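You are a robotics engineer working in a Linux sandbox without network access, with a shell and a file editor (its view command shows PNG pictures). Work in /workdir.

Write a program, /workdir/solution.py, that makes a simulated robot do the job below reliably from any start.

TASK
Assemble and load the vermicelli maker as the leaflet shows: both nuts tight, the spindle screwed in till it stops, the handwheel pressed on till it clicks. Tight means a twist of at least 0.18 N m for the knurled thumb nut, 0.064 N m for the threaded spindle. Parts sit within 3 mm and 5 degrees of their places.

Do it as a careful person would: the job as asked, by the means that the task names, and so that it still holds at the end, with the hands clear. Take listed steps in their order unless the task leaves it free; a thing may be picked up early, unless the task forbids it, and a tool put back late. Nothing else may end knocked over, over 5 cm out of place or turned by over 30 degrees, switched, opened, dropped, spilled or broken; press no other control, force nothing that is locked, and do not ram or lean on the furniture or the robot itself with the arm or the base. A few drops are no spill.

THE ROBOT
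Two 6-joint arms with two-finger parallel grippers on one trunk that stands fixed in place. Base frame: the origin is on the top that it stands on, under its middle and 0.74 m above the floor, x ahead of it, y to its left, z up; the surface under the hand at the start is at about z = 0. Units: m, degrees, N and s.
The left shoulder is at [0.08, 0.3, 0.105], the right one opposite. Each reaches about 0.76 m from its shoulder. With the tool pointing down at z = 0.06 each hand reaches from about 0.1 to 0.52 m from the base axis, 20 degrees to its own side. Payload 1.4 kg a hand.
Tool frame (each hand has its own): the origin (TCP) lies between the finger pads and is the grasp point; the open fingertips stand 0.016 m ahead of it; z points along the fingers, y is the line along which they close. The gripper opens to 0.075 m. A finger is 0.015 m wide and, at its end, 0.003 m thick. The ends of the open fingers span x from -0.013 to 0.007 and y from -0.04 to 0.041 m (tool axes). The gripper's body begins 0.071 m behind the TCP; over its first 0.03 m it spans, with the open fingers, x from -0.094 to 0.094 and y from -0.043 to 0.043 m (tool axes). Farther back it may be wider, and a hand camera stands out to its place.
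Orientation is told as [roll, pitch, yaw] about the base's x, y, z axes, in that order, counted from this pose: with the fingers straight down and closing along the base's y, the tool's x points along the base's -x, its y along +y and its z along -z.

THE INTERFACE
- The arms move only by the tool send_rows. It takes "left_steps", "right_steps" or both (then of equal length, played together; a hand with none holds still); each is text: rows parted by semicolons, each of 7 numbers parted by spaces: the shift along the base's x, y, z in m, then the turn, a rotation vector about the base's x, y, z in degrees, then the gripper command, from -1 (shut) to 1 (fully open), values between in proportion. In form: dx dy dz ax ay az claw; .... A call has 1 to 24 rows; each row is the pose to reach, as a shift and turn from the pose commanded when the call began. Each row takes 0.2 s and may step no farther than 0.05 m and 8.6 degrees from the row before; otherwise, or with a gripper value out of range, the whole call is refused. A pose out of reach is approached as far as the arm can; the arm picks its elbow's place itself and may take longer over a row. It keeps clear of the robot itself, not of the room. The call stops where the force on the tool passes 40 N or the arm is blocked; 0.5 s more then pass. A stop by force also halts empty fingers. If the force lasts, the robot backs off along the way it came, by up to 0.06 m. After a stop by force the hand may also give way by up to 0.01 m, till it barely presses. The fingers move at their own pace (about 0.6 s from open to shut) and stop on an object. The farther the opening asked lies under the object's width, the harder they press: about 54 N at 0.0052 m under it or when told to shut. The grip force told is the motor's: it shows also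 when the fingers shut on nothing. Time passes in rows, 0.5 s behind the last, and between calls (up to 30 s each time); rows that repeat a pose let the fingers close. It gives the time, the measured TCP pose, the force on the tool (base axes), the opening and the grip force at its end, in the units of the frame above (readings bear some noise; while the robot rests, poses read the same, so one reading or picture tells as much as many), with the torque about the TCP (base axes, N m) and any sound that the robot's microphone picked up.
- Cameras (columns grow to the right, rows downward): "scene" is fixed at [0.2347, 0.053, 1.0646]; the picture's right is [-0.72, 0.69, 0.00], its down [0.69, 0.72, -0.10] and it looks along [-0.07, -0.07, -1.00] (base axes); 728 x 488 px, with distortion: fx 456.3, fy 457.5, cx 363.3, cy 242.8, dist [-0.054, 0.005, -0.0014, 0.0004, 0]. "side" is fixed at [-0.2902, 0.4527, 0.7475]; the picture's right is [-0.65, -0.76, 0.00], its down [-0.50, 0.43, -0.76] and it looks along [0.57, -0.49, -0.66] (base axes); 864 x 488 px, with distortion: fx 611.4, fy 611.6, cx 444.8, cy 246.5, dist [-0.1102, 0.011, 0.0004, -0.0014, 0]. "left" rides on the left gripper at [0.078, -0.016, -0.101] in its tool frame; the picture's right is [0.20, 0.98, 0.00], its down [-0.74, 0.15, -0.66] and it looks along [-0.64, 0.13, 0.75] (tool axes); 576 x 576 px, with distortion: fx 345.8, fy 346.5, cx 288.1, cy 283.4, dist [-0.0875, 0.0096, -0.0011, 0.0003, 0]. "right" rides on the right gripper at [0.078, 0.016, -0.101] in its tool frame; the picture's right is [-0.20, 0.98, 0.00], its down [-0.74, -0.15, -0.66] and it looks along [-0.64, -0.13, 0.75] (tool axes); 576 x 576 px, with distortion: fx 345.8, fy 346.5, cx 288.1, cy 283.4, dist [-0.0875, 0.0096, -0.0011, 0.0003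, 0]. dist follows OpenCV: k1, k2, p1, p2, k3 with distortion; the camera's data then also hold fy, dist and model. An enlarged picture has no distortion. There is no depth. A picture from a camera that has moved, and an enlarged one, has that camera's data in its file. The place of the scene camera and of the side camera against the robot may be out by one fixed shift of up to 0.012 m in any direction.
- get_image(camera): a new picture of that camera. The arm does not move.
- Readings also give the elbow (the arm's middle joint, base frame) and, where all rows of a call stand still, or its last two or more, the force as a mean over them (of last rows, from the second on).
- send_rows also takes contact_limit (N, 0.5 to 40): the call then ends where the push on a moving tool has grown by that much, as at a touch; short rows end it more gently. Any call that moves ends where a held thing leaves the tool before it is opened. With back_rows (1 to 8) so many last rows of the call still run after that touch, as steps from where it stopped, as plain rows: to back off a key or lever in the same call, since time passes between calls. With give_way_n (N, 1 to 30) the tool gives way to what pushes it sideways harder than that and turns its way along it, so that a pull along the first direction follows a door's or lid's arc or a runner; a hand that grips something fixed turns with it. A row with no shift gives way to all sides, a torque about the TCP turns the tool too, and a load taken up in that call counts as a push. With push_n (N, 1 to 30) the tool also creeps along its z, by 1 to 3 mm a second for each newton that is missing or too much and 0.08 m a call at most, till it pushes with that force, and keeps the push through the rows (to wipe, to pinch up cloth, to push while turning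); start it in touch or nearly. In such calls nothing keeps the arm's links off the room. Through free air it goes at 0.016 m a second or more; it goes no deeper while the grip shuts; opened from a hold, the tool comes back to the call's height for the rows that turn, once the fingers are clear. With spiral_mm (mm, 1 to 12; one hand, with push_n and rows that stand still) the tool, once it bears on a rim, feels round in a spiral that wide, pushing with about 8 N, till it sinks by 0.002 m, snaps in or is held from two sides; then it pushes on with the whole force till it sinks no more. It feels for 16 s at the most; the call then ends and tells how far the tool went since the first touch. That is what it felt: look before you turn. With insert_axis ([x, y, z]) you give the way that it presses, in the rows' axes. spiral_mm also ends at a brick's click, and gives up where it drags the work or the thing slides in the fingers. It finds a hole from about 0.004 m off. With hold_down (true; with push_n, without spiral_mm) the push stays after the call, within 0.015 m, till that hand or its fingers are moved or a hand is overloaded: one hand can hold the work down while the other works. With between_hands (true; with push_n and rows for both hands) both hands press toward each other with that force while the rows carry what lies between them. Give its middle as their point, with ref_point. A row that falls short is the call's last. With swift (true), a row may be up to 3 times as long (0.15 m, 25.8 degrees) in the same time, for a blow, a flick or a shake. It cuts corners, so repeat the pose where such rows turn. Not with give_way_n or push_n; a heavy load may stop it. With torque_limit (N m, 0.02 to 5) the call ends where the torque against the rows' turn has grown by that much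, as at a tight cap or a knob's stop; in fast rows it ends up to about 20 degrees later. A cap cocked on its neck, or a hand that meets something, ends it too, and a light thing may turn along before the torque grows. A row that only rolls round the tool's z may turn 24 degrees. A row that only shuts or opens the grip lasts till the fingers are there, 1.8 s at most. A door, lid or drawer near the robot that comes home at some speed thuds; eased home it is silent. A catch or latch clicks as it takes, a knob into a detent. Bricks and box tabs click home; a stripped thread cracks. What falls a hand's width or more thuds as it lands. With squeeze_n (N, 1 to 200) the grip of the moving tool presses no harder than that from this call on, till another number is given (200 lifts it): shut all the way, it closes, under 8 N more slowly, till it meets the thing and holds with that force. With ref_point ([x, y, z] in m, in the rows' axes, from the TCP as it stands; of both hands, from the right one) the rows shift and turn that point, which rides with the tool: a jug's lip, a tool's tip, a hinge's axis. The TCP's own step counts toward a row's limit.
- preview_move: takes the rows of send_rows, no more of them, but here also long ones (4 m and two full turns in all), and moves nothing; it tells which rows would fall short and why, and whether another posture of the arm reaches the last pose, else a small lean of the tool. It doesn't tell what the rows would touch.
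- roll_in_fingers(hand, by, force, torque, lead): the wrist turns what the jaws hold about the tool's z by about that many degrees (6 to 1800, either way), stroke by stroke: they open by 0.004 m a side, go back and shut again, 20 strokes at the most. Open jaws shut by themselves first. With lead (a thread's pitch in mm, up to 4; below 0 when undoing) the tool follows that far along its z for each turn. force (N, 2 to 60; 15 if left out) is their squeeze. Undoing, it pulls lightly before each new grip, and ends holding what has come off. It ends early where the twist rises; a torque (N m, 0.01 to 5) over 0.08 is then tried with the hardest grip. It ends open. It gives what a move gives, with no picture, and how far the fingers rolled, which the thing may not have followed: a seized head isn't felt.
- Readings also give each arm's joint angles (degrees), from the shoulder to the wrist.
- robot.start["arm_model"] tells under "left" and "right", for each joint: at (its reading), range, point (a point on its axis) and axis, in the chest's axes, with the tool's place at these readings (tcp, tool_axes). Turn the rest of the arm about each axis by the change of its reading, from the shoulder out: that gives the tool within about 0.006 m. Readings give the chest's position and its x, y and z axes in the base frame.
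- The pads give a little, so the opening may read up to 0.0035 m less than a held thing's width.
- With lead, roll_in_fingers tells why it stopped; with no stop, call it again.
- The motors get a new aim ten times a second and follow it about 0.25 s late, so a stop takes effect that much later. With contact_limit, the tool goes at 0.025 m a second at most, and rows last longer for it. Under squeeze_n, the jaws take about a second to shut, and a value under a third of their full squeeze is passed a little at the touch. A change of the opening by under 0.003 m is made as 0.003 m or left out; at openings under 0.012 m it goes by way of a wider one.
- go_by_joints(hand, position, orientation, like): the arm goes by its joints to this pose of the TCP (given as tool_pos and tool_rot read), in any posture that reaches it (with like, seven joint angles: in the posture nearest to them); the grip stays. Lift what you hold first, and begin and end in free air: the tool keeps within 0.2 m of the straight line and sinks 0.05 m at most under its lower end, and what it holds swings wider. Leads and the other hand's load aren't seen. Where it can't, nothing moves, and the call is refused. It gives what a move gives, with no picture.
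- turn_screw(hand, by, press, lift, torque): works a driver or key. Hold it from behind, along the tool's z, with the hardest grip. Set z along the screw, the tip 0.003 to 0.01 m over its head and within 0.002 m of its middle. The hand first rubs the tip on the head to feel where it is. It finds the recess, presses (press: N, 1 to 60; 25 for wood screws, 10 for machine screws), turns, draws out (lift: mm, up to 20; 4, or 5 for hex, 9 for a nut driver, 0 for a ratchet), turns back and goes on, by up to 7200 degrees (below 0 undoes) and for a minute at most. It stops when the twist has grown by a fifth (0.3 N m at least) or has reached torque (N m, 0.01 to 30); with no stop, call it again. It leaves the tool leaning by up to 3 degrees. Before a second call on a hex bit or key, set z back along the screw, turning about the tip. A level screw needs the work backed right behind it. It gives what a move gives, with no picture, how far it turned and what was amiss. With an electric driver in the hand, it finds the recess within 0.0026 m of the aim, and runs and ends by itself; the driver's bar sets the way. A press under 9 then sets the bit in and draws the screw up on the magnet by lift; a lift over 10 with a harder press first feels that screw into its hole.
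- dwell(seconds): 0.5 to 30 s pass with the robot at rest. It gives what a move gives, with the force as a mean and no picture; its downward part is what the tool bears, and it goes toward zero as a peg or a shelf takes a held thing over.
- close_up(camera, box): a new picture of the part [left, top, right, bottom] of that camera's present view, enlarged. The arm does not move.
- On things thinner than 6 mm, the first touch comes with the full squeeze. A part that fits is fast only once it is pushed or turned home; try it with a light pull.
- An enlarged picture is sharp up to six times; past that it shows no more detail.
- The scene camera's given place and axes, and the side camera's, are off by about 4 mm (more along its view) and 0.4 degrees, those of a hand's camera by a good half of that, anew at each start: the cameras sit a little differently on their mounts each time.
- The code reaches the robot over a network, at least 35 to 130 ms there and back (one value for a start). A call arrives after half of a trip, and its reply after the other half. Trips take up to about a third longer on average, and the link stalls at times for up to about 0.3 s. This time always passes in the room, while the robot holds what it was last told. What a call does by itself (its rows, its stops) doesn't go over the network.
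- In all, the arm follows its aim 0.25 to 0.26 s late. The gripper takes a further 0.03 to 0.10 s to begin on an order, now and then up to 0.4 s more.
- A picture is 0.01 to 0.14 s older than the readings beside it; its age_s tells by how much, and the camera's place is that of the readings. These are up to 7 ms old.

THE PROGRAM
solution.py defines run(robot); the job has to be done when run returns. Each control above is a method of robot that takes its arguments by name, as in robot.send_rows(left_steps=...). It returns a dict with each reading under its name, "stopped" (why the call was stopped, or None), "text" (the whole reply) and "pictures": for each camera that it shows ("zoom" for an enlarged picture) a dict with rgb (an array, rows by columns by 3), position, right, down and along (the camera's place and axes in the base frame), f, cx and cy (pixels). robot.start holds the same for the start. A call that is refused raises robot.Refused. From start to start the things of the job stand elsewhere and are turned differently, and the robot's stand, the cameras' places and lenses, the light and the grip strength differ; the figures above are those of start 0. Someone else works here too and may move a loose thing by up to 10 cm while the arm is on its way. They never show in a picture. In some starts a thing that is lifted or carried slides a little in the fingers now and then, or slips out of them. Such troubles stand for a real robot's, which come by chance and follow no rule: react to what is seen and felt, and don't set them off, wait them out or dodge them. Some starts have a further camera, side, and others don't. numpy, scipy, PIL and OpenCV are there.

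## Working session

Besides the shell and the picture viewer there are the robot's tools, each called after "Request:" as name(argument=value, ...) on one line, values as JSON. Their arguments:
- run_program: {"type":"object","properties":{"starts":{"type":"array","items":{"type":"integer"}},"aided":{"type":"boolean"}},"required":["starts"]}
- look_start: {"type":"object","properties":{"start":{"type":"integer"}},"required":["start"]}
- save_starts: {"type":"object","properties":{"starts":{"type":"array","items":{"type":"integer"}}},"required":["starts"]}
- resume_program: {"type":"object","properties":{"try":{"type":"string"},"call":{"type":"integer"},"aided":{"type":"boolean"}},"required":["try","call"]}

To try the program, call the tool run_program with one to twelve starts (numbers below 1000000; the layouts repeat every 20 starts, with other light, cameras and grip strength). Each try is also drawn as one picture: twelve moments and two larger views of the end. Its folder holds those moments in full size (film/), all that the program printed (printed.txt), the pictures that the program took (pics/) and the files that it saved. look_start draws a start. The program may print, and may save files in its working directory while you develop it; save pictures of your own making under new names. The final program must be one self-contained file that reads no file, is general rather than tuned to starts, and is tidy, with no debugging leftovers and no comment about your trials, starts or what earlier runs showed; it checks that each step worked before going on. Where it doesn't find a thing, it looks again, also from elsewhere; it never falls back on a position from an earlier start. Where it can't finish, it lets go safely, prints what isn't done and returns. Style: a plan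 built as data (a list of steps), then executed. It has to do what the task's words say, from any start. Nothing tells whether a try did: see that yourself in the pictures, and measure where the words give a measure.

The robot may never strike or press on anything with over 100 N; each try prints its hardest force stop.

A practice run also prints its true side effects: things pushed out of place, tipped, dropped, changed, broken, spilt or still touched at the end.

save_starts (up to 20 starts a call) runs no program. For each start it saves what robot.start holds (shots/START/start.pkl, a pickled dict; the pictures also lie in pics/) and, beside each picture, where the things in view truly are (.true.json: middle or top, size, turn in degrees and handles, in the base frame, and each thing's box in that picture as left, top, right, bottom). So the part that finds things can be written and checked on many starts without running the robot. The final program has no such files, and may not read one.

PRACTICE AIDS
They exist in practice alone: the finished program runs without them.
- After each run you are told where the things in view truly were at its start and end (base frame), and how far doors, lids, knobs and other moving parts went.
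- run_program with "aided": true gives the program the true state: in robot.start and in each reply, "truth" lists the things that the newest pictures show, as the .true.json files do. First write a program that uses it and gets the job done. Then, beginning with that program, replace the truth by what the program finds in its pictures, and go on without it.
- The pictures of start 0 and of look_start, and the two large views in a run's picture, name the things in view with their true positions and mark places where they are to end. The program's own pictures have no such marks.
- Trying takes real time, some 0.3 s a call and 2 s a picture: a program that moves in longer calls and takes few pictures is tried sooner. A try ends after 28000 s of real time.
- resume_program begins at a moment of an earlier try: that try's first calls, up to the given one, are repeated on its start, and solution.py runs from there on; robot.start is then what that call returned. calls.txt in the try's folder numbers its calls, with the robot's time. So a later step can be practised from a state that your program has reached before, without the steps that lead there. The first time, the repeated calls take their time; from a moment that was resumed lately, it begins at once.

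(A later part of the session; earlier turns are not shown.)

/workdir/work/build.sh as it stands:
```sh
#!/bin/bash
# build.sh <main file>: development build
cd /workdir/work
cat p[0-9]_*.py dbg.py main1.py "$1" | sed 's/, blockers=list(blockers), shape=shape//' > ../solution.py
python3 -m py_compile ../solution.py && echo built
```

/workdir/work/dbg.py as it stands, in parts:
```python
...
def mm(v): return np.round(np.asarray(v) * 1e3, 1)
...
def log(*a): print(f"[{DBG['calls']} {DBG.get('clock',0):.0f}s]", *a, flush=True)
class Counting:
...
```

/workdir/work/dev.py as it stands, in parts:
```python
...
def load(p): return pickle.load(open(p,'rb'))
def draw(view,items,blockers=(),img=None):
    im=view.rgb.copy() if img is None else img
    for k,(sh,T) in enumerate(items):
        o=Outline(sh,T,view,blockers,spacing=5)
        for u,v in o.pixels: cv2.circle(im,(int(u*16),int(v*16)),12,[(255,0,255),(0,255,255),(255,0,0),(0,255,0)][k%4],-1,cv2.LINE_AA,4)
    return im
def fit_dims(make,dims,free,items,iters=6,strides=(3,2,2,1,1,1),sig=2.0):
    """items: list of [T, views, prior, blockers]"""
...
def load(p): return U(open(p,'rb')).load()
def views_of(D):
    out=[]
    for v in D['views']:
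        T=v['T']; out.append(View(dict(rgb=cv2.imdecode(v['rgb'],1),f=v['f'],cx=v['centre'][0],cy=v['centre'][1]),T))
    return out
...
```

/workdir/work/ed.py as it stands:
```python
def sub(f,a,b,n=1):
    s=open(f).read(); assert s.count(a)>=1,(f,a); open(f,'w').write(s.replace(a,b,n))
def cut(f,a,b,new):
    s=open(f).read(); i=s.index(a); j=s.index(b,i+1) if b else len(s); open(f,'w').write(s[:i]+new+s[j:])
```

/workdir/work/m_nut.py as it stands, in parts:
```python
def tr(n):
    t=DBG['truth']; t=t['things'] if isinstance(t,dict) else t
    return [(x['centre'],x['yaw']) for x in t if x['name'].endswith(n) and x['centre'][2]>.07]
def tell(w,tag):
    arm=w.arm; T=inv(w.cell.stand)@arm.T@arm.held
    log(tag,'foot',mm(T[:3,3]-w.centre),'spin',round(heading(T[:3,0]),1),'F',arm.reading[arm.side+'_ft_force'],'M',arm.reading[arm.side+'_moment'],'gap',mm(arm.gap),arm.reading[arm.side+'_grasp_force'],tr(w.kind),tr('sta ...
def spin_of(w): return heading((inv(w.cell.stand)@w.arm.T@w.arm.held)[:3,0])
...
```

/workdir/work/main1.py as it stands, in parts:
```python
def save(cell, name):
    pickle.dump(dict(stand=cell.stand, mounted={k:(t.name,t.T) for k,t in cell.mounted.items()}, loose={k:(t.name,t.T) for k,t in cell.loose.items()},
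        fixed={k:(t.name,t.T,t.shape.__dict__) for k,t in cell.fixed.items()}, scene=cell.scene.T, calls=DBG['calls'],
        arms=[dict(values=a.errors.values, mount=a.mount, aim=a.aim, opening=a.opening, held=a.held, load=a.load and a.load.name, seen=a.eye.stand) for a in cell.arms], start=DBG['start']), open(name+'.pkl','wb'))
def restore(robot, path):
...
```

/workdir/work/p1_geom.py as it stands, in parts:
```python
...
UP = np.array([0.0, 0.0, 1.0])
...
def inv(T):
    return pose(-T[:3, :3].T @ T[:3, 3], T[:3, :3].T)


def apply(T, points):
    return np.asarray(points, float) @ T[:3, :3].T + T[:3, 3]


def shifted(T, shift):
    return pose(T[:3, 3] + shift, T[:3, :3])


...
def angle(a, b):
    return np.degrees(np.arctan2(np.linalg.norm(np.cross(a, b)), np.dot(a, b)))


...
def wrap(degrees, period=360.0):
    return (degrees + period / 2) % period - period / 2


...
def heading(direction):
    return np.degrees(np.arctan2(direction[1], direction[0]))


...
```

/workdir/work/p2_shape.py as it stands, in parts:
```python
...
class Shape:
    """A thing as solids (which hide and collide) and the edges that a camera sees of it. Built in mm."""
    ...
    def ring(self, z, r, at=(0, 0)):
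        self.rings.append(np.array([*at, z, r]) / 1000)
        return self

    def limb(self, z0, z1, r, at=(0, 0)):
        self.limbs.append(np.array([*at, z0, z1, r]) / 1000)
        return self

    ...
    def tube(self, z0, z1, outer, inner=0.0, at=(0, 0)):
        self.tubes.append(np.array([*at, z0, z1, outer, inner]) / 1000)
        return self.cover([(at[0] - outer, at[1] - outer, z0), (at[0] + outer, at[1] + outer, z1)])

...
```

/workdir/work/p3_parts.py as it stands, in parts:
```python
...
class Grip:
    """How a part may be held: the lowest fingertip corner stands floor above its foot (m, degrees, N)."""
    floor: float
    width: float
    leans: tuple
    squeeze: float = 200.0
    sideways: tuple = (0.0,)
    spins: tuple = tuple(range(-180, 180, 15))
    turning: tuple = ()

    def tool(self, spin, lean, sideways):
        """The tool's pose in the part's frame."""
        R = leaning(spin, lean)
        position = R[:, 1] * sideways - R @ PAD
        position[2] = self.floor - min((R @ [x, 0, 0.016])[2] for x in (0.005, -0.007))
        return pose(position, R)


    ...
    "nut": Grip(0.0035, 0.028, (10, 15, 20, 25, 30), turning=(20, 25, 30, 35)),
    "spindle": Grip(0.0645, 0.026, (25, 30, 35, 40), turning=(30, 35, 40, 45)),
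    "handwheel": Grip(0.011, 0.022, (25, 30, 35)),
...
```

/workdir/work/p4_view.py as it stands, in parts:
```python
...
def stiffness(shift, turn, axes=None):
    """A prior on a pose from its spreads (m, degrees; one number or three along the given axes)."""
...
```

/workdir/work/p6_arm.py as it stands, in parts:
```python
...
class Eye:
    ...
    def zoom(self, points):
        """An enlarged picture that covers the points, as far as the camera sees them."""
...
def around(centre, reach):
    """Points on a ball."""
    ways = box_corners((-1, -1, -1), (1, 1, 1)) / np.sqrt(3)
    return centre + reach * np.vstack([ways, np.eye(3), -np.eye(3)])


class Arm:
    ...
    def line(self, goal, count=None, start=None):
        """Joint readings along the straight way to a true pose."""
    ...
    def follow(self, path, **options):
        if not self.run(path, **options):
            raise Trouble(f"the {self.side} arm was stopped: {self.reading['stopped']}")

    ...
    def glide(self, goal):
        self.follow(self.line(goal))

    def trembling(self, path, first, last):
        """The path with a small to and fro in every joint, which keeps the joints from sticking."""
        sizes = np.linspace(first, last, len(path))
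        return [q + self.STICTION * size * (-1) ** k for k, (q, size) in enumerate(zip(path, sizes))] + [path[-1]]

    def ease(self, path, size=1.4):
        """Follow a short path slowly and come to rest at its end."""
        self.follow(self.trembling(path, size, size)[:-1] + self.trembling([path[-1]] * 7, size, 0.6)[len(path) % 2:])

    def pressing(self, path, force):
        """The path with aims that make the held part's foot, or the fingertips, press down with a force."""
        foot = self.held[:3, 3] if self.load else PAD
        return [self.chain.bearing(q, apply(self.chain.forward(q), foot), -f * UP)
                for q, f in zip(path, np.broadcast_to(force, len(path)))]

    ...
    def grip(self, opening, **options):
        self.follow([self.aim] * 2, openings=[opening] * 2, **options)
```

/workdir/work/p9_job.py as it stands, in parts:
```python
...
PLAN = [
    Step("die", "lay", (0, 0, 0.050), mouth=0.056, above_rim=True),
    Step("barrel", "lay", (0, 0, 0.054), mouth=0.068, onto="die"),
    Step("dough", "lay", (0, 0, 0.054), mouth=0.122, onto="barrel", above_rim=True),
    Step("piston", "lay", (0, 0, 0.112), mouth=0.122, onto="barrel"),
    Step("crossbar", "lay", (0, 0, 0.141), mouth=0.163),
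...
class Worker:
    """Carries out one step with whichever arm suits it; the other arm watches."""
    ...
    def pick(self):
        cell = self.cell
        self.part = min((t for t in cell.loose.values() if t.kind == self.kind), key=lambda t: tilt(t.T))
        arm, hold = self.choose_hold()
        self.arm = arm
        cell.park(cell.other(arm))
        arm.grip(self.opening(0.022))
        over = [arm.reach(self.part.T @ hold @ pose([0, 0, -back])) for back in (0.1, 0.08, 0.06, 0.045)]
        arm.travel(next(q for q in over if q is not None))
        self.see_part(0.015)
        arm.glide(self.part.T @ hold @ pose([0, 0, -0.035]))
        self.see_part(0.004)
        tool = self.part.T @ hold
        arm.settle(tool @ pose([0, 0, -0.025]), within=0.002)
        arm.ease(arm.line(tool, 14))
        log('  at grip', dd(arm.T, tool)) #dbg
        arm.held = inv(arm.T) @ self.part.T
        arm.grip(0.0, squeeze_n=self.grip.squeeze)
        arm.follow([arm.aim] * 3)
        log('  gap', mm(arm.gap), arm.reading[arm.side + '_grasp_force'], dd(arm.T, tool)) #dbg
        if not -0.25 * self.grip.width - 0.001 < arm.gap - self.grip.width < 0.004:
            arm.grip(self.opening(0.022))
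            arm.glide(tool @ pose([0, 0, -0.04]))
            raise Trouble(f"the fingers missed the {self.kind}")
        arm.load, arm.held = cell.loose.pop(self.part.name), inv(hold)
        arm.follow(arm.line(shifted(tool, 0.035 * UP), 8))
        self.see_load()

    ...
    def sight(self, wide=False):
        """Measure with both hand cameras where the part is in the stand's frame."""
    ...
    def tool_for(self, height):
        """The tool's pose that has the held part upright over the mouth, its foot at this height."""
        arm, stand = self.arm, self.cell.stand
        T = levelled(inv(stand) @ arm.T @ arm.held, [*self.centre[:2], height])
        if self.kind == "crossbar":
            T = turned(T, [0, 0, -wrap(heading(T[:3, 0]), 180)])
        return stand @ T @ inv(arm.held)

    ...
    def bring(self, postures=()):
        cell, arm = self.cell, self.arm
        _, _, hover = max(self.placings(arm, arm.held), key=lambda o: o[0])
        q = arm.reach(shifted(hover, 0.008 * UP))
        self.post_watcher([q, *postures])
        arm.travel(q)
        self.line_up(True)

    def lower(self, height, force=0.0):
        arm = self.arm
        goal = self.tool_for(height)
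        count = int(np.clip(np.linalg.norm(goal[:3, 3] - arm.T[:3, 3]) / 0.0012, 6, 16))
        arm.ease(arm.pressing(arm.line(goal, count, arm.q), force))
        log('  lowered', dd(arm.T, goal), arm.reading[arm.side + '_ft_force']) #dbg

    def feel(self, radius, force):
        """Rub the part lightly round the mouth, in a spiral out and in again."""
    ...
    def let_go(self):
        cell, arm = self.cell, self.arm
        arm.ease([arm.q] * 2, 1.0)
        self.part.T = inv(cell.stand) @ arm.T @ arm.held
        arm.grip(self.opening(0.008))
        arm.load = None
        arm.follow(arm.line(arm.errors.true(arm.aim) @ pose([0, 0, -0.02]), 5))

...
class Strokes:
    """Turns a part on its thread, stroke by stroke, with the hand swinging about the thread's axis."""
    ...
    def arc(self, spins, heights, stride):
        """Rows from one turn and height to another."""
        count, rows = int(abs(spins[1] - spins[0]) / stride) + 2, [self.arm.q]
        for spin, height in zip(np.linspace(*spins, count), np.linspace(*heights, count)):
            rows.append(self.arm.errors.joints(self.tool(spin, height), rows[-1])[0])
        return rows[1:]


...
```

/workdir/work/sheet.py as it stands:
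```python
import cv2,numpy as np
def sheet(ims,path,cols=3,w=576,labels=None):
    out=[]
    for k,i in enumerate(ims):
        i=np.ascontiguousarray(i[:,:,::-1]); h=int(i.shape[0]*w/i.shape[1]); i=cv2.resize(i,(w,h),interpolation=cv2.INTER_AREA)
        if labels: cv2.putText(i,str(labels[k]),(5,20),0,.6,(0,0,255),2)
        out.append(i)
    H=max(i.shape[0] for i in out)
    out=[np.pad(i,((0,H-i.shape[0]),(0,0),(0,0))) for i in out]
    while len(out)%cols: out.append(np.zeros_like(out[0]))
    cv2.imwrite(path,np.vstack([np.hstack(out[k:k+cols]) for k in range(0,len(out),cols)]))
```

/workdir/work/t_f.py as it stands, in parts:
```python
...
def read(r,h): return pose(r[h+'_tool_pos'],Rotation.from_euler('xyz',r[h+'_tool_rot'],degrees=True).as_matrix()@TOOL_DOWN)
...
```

```bash
cd /workdir/work
python3 - <<'E'
from ed import *
sub('p9_job.py','arm.follow(arm.line(shifted(tool, 0.035 * UP), 8))','arm.follow(arm.line(shifted(tool, self.grip.lift * self.part.T[:3, 2] if self.kind == "spindle" else self.grip.lift * UP), 8))')
sub('p3_parts.py','''    turning: tuple = ()
''','''    turning: tuple = ()
    lift: float = 0.035
''')
sub('p3_parts.py','turning=(30, 35, 40, 45))','turning=(30, 35, 40, 45), lift=0.045)')
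s=open('m_nut.py').read(); s=s[:s.index('@quiet')]
open('m_sp.py','w').write(s+'''
def look(w): w.cell.scene.zoom(around(apply(w.cell.stand,w.centre),.1))
def tighten(w,S,z,tau):
    arm=w.arm; s=spin_of(w); s=S.last+wrap(s-S.last)
    ok=arm.run(S.arc((s,s-22),(z,z),1.0),torque_limit=tau); look(w); tell(w,f'limit {tau} {ok}')
@quiet
def run(robot):
    robot=Counting(robot); cell=restore(robot,'/workdir/runs/015_start6/end.pkl'); step=PLAN[7]
    for k in ('barrel','dough','piston'): del cell.mounted[k]
    w=Worker(cell,step); w.pick(); arm=w.arm; S=Strokes(w); log('strokes',S.first,S.last,angle(S.hold[:3,2],-UP))
    w.bring(S.arc((S.first,S.last),(.145,.145),30))
    w.lower(step.mouth-.005,1.0); tell(w,'lowered'); z=w.sight().T[2,3]
    w.feel(.002,2.0); z=w.sight().T[2,3]
    arm.ease(arm.pressing([arm.q]*2,-3.0)); tell(w,'pull'); arm.ease([arm.q]*2,1.0)
    arm.grip(S.open); arm.load=None; s=S.last+np.clip(wrap(heading(-(inv(cell.stand)@arm.T)[:3,0])-S.last),0,S.first-S.last)
    arm.glide(S.tool(s,z)); arm.held=inv(S.hold); tell(w,'leaned'); pitch=.003; last=None
    for k in range(30):
        z1=z-pitch*(S.first-S.last)/360
        back=S.arc((s,S.first),(z,z),21); fwd=S.arc((S.first,S.last),(z,z1),21)
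        path=[back[0]]+back[1:]+[back[-1]]*2+fwd[1:]
        arm.follow(path,openings=[S.open]*(len(back)+1)+[0.0]*len(fwd),swift=True,squeeze_n=8); s=S.last; z=z1
        look(w); tell(w,f'stroke {k} z {mm(z)}'); now=tr('spindle')
        z=now[0][0][2]-.047
        if k%6==1: arm.load=w.part; w.sight(); arm.load=None; arm.held=inv(S.hold)
        if last and abs(wrap(now[0][1]-last))<10: break
        last=now[0][1]
    arm.grip(S.open); s=S.first-10; arm.follow(S.arc((S.last,s),(z,z),7)); arm.grip(0.0,squeeze_n=200); tell(w,'gripped')
    for tau in (.06,.1,.15): tighten(w,S,z,tau); arm.ease([arm.q]*2,1.0)
    arm.load=w.part; w.sight(); w.let_go(); cell.mounted['spindle']=w.part; w.part.T=w.sight().T; save(cell,'spindle')
    step=PLAN[8]; step.mouth=w.part.T[2,3]+.094; step.place=(0,0,step.mouth-.014)
    w=Worker(cell,step); w.pick(); arm=w.arm; w.bring(); w.lower(step.mouth-.005,1.0); tell(w,'lowered'); w.sight()
    w.feel(.002,2.0); w.sight()
    for F in (5,10,15,20,27,35,45):
        goal=arm.line(w.tool_for(w.height),1,arm.q)[0]; c=arm.pressing([goal],F)[0]
        ok=arm.run(arm.trembling(list(np.linspace(arm.aim,c,8)[1:])+[c]*4,1.0,.6)); look(w); tell(w,f'press {F} {ok}')
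        if 'click' in arm.reading['text'] or not ok: break
    w.sight(); save(cell,'end')
''')
E
./build.sh m_sp.py
```

```text
built
```

Request:
resume_program(try="015_start6", call=248, aided=true)

```text
start 6: the program ran to its end; ended at 696 s after 112 calls; force stops 0; side effects: none; picture: runs/022_start6/film.png
truly, at the start (base frame, m): brass noodle die middle [0.2, 0.122, 0.017], turned 10.0 degrees; press barrel middle [0.184, 0.263, 0.042], turned 37.0 degrees; roll of rice dough middle [0.308, 0.266, 0.037], turned 167.0 degrees; press piston middle [0.327, 0.156, 0.02], turned -119.0 degrees; press crossbar middle [0.379, -0.255, 0.024], turned 94.0 degrees; knurled thumb nut middle [0.176, -0.295, 0.016], turned -74.0 degrees; knurled thumb nut middle [0.231, -0.398, 0.009], turned 3.0 degrees; threaded spindle middle [0.27, -0.35, 0.055], turned -90.0 degrees; press handwheel middle [0.287, -0.214, 0.021], turned 4.0 degrees; pink napkin middle [0.333, 0.398, 0.019], its own corners [[0.314, 0.342, 0.001], [0.227, 0.374, 0.017], [0.283, 0.443, 0.001], [0.459, 0.348, 0.006]], 26% lying open; spindle board middle [0.275, -0.275, 0.019], turned -90.0 degrees; barrel board middle [0.275, 0.165, 0.004], turned -90.0 degrees; vermicelli maker leaflet middle [0.521, -0.126, 0.133], turned -89.0 degrees; yellow t-shirt middle [0.341, -0.517, 0.032], its own corners (two of the hem, then the upper outer ends) [[0.239, -0.544, 0.002], [0.328, -0.559, 0.001], [0.414, -0.589, 0.003], [0.303, -0.424, 0.001]], the middle of its top edge [0.437, -0.483, 0.009], 23% lying open; vermicelli maker stand middle [0.21, -0.055, 0.082], turned -90.0 degrees
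truly, at the end (base frame, m): brass noodle die middle [0.211, -0.055, 0.059], turned 1.0 degrees; press barrel middle [0.334, 0.03, 0.025], turned 81.0 degrees; roll of rice dough middle [0.328, -0.196, 0.029], turned -148.0 degrees; press piston middle [0.211, -0.057, 0.066], turned -157.0 degrees; press crossbar middle [0.21, -0.056, 0.149], turned 89.0 degrees; knurled thumb nut middle [0.176, -0.295, 0.016], turned -74.0 degrees; knurled thumb nut middle [0.23, -0.398, 0.009], turned 4.0 degrees; threaded spindle middle [0.21, -0.056, 0.183], turned -3.0 degrees; press handwheel middle [0.29, -0.248, 0.021], turned -7.0 degrees; spindle board middle [0.275, -0.275, 0.019], turned -90.0 degrees; vermicelli maker stand middle [0.21, -0.055, 0.082], turned -90.0 degrees; pink napkin middle [0.333, 0.398, 0.019], its own corners [[0.314, 0.342, 0.001], [0.227, 0.374, 0.017], [0.283, 0.443, 0.001], [0.459, 0.348, 0.006]], 26% lying open; barrel board middle [0.275, 0.165, 0.004], turned -90.0 degrees; vermicelli maker leaflet middle [0.521, -0.126, 0.133], turned -89.0 degrees; yellow t-shirt middle [0.341, -0.517, 0.032], its own corners (two of the hem, then the upper outer ends) [[0.239, -0.544, 0.002], [0.328, -0.559, 0.001], [0.414, -0.589, 0.003], [0.303, -0.424, 0.001]], the middle of its top edge [0.437, -0.483, 0.009], 23% lying open
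ered'); w.sight()
                         ~~~~~~^^
  File "solution.py", line 1201, in pick
    self.see_part(0.015)
    ~~~~~~~~~~~~~^^^^^^^
  File "solution.py", line 1189, in see_part
    raise Trouble(f"the {self.kind} is not where it was")
<run_path>.Trouble: the handwheel is not where it was
```

```bash
cd /workdir/runs; cat 022_start6/log.txt | cut -c1-250 | grep -v "near"
```

```text
[249 468s]   hold right 25 0.0 18.4 17.3
[249 468s]   hold right 30 0.0 18.0 18.3
[249 468s]   hold right 35 0.0 18.0 18.3
[249 468s]   hold right 40 0.0 17.7 18.4
[253 478s]   see spindle 0.8 214 [-1.9 -2.7  1.8 -0.8 -0.   0. ] z 9.8 tilt 0.8
[255 480s]   see spindle 0.8 226 [ 0.3  0.5 -0.9  0.   0.1 -0. ] z 8.9 tilt 0.8
[259 498s]   at grip [ 0.8 -0.  -0.2 -0.3  0.  -0.2]
[261 500s]   gap 25.1 51.1 [ 0.8  0.1 -0.1 -0.3  0.  -0.1]
[263 503s]   load spindle 0.71 125 [-1.4  0.   2.  -0.2 -1.1  0.1] gap 25.1
[263 503s] strokes 108.76000886483607 3.7600088648360668 40.0
[267 515s]   wide left 0.78 207 [-2.  -1.8 -0.3  0.2 -0.1  0.1]
[269 515s]   wide right 0.78 274 [-0.7  1.   0.6 -0.  -0.1  0.3]
[270 515s]   part 0.61 226 [-1.4 -1.5  0.7 -0.6  0.6  0. ] at [ 1.4 -7.  11.1] tilt 1.2
[274 525s]   part 0.57 278 [ 0.7  0.9  0.2  0.7 -0.6 -0. ] at [-0.4  0.5  4.2] tilt 0.7
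[275 529s]   lowered [-0.9 -1.1  4.1  0.4 -0.2  0.2] [1.2, 0.5, 1.2]
[275 529s] lowered foot [-0.7 -0.5 -0.8] spin 89.4 F [1.2, 0.5, 1.2] M [0.0, 0.02, -0.02] gap 25.1 50.3 [([0.21, -0.058, 0.203], -1.0)] [([0.21, -0.055, 0.082], -90.0)]
[277 529s]   part 0.62 248 [-0.6 -0.8 -0.4 -0.7  0.6  0. ] at [-0.9 -1.3 -0.9] tilt 0.6
[279 540s]   felt [ 0.4  0.2 -4.2 -0.7  0.3  0.1] [0.0, -0.1, -1.7]
[281 540s]   part 0.63 260 [-0.2 -0.4  0.1 -0.3  0.1  0. ] at [-0.8 -0.5 -5.1] tilt 1.0
[282 543s] pull foot [2.6 4.  0.8] spin 89.3 F [-0.4, 0.2, -2.0] M [0.01, 0.02, -0.02] gap 25.1 51.1 [([0.212, -0.053, 0.204], -1.0)] [([0.21, -0.055, 0.082], -90.0)]
[285 548s] leaned foot [ 1.5  2.3 -0. ] spin 59.7 F [0.5, 0.8, 1.1] M [-0.02, 0.02, -0.04] gap 36.9 0.0 [([0.21, -0.056, 0.193], -2.0)] [([0.21, -0.055, 0.082], -90.0)]
[287 552s] stroke 0 z 151.0 foot [ 2.1  1.9 -3.1] spin 4.5 F [0.1, -2.8, -0.2] M [-0.02, 0.04, 0.06] gap 25.5 7.6 [([0.211, -0.056, 0.193], -106.0)] [([0.21, -0.055, 0.082], -90.0)]
[289 556s] stroke 1 z 145.1 foot [ 0.5  1.9 -9.8] spin 4.3 F [0.6, -3.0, 0.1] M [0.01, 0.03, 0.1] gap 25.8 6.8 [([0.211, -0.056, 0.192], 150.0)] [([0.21, -0.055, 0.082], -90.0)]
[291 556s]   part 0.69 226 [-1.3 -0.9 -0.8 -0.7  1.2  0. ] at [ -0.3   0.1 -11.1] tilt 0.7
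[293 561s] stroke 2 z 144.1 foot [  2.3   0.7 -10.1] spin 4.5 F [0.2, -1.6, -0.8] M [-0.06, 0.01, 0.05] gap 25.5 9.0 [([0.21, -0.056, 0.192], 46.0)] [([0.21, -0.055, 0.082], -90.0)]
[295 566s] stroke 3 z 144.1 foot [  2.9   0.7 -10.5] spin 4.2 F [-0.2, -2.8, -1.0] M [0.08, 0.02, 0.0] gap 25.5 5.4 [([0.21, -0.056, 0.191], -59.0)] [([0.21, -0.055, 0.082], -90.0)]
[297 571s] stroke 4 z 143.1 foot [  2.2   0.4 -10.7] spin 4.3 F [0.9, -2.2, -0.4] M [-0.02, 0.01, 0.08] gap 25.5 5.0 [([0.21, -0.056, 0.191], -165.0)] [([0.21, -0.055, 0.082], -90.0)]
[299 575s] stroke 5 z 143.1 foot [  2.4   0.3 -10.4] spin 4.3 F [0.3, -3.0, 0.7] M [-0.03, 0.02, 0.06] gap 25.5 9.1 [([0.21, -0.056, 0.19], 90.0)] [([0.21, -0.055, 0.082], -90.0)]
[301 580s] stroke 6 z 142.1 foot [  2.1   0.4 -12.4] spin 4.2 F [1.0, -0.3, -0.4] M [0.01, 0.01, 0.06] gap 25.5 5.9 [([0.21, -0.056, 0.19], -13.0)] [([0.21, -0.055, 0.082], -90.0)]
[303 585s] stroke 7 z 142.1 foot [  2.3   0.4 -11.4] spin 4.3 F [1.3, -2.5, -0.1] M [-0.04, -0.01, 0.07] gap 25.5 9.6 [([0.21, -0.056, 0.189], -118.0)] [([0.21, -0.055, 0.082], -90.0)]
[305 585s]   part 0.69 223 [-2.3 -0.4 -2.9 -0.1  1.5 -0. ] at [ -0.1  -0.  -14. ] tilt 0.2
[307 590s] stroke 8 z 141.1 foot [  2.1   0.4 -13.1] spin 4.2 F [-0.1, -2.1, 0.3] M [-0.03, 0.03, 0.07] gap 25.5 5.2 [([0.21, -0.056, 0.189], 137.0)] [([0.21, -0.055, 0.082], -90.0)]
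[309 595s] stroke 9 z 141.1 foot [  2.    0.5 -13.2] spin 4.1 F [0.9, -2.9, 0.3] M [0.15, 0.06, 0.08] gap 25.5 9.6 [([0.21, -0.056, 0.188], 31.0)] [([0.21, -0.055, 0.082], -90.0)]
[311 600s] stroke 10 z 140.1 foot [  2.4   0.5 -13.9] spin 4.2 F [-0.1, -2.8, -0.1] M [0.02, -0.01, 0.06] gap 25.5 5.7 [([0.21, -0.056, 0.188], -74.0)] [([0.21, -0.055, 0.082], -90.0)]
[313 604s] stroke 11 z 140.1 foot [  1.8   0.6 -14.1] spin 4.3 F [0.3, -2.2, -1.0] M [0.0, 0.02, 0.08] gap 25.5 10.7 [([0.21, -0.056, 0.187], -178.0)] [([0.21, -0.055, 0.082], -90.0)]
[315 609s] stroke 12 z 139.1 foot [  2.8   0.4 -15.8] spin 4.3 F [-0.4, -3.3, -0.4] M [-0.04, 0.03, 0.08] gap 25.5 5.2 [([0.21, -0.056, 0.187], 78.0)] [([0.21, -0.055, 0.082], -90.0)]
[317 613s] stroke 13 z 139.1 foot [  2.1   0.5 -15.2] spin 4.3 F [0.6, -2.8, -0.2] M [-0.04, 0.05, 0.02] gap 25.5 8.5 [([0.21, -0.056, 0.187], -27.0)] [([0.21, -0.055, 0.082], -90.0)]
[319 613s]   part 0.66 209 [-1.5 -0.4 -1.9 -0.1  0.5 -0. ] at [  0.6  -0.1 -16.8] tilt 0.6
[321 618s] stroke 14 z 139.1 foot [  2.2   0.4 -15.1] spin 4.0 F [1.0, -3.5, -0.3] M [0.05, 0.06, 0.03] gap 25.5 5.3 [([0.21, -0.056, 0.186], -132.0)] [([0.21, -0.055, 0.082], -90.0)]
[323 623s] stroke 15 z 138.1 foot [  3.4  -0.4 -17. ] spin 3.8 F [1.3, -0.7, -0.7] M [0.05, -0.06, -0.02] gap 25.5 5.1 [([0.21, -0.056, 0.186], 123.0)] [([0.21, -0.055, 0.082], -90.0)]
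[325 628s] stroke 16 z 138.1 foot [  3.5   0.3 -15.2] spin 4.1 F [1.6, -0.5, -0.6] M [-0.01, 0.03, 0.08] gap 25.5 9.1 [([0.21, -0.056, 0.185], 17.0)] [([0.21, -0.055, 0.082], -90.0)]
[327 633s] stroke 17 z 137.1 foot [  2.5   0.2 -17.6] spin 3.8 F [1.5, -1.0, 0.4] M [0.0, 0.01, 0.0] gap 25.5 6.4 [([0.21, -0.056, 0.185], -88.0)] [([0.21, -0.055, 0.082], -90.0)]
[329 638s] stroke 18 z 137.1 foot [  2.8   0.3 -17.3] spin 4.3 F [0.3, -1.1, 0.4] M [-0.04, 0.02, 0.02] gap 25.5 9.8 [([0.21, -0.056, 0.184], 168.0)] [([0.21, -0.055, 0.082], -90.0)]
[331 642s] stroke 19 z 136.1 foot [  2.3   0.7 -17.9] spin 4.3 F [1.2, -2.2, 0.0] M [-0.04, 0.03, 0.06] gap 25.5 5.1 [([0.211, -0.056, 0.184], 64.0)] [([0.21, -0.055, 0.082], -90.0)]
[333 642s]   part 0.67 202 [-2.1 -0.8 -1.8 -0.4  1.2 -0. ] at [ -0.   -0.1 -19.9] tilt 0.4
[335 647s] stroke 20 z 136.1 foot [  3.7   0.9 -17.8] spin 4.4 F [0.2, -0.6, 0.1] M [-0.02, 0.03, 0.08] gap 25.5 4.9 [([0.21, -0.056, 0.183], -3.0)] [([0.21, -0.055, 0.082], -90.0)]
[337 652s] stroke 21 z 135.1 foot [  3.9   0.7 -17.9] spin 4.0 F [2.1, -2.6, 0.1] M [0.07, 0.04, 0.11] gap 25.5 5.3 [([0.21, -0.056, 0.183], -3.0)] [([0.21, -0.055, 0.082], -90.0)]
[340 658s] gripped foot [  0.7   2.3 -19.8] spin 98.8 F [-1.0, 0.2, 0.5] M [-0.03, -0.07, 0.02] gap 24.7 50.9 [([0.211, -0.056, 0.183], -3.0)] [([0.21, -0.055, 0.082], -90.0)]
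[341 659s]   robot: stopped in row 4 (right hand): the torque grew by the amount asked; the commanded pose is now the measured one
[342 659s] limit 0.06 False foot [ -0.3   2.9 -19.7] spin 98.8 F [0.5, 0.3, 0.8] M [-0.04, -0.04, 0.0] gap 24.7 51.7 [([0.211, -0.056, 0.183], -3.0)] [([0.21, -0.055, 0.082], -90.0)]
[345 669s] limit 0.1 True foot [  0.1   2.7 -19.8] spin 79.7 F [2.5, -0.7, 2.3] M [0.09, 0.04, 0.55] gap 24.7 51.6 [([0.21, -0.056, 0.183], -3.0)] [([0.21, -0.055, 0.082], -90.0)]
[348 677s] limit 0.15 True foot [  0.8   2.  -19.6] spin 61.4 F [2.5, 0.1, 1.4] M [0.01, 0.02, 0.67] gap 24.7 50.9 [([0.21, -0.056, 0.183], -3.0)] [([0.21, -0.055, 0.082], -90.0)]
[351 680s]   part 0.63 219 [-1.  -1.8 -0.8  0.8  0.1  0. ] at [  0.1   0.6 -20.2] tilt 0.9
[356 686s]   part 0.57 266 [-0.6  0.5 -0.1  0.2  0.8  0. ] at [  0.1   0.7 -20.4] tilt 0.7
[356 686s]   hold right 30 0.0 13.0 17.4
[356 686s]   hold right 35 0.0 12.7 18.3
[360 696s]   see handwheel 0.16 228 [ 5.3 11.4  8.1  2.9  1.5 -0. ] z 10.7 tilt 2.7
Traceback (most recent call last):
  File "solution.py", line 1443, in run
    try: f(robot)
         ~^^^^^^^
  File "solution.py", line 1488, in run
    w=Worker(cell,step); w.pick(); arm=w.arm; w.bring(); w.lower(step.mouth-.005,1.0); tell(w,'lowered'); w.sight()
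                         ~~~~~~^^
  File "solution.py", line 1201, in pick
    self.see_part(0.015)
    ~~~~~~~~~~~~~^^^^^^^
  File "solution.py", line 1189, in see_part
    raise Trouble(f"the {self.kind} is not where it was")
<run_path>.Trouble: the handwheel is not where it was
{'wall dwell': 2, 'n dwell': 1, 'wall send_rows': 448, 'n send_rows': 60, 'wall close_up': 43, 'n close_up': 51} cpu 12
```

```bash
cd /workdir/work
python3 - <<'E'
from dev import *
d='../runs/022_start6/fits/'; items=[]
for f in sorted(glob.glob(d+'027[04]*partsp*.pkl')+glob.glob(d+'0356*partsp*.pkl')+glob.glob(d+'0263*.pkl')):
    D=load(f); items.append([D['T'],views_of(D),stiffness(.003,2.),()])
def make(r,c,z,rh,h,rp,zp,H,rt): return Shape().tube(0,z,r).limb(c,z,r).ring(0,r-c).tube(z,h,rh-.4).limb(z,h,rh).ring(z,rh).ring(h,rh-.4).tube(h,zp,rp).limb(h,zp,rp).ring(h,rp).tube(zp,H,rt).ring(H,rt)
dims=fit_dims(make,dict(r=5.9,c=1,z=64,rh=13,h=80,rp=4.9,zp=91,H=94,rt=3),['r','c','z','rh','h','rp','H','rt'],items)
sheet([draw(v,[(make(**dims),i[0])]) for i in (items[0],items[2],items[3]) for v in i[1]]+[cv2.imread(glob.glob(d+'0360*jpg')[0])[:,:,::-1]],'a.png',3,500)
E
```

```text
{'r': '5.77+-0.03', 'c': '0.81+-1.52', 'z': '63.84+-0.56', 'rh': '12.74+-0.05', 'h': '80.47+-0.56', 'rp': '4.87+-0.08', 'H': '94.07+-0.57', 'rt': '3.32+-0.24'} [0.68, 0.65, 0.61, 0.51]
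```

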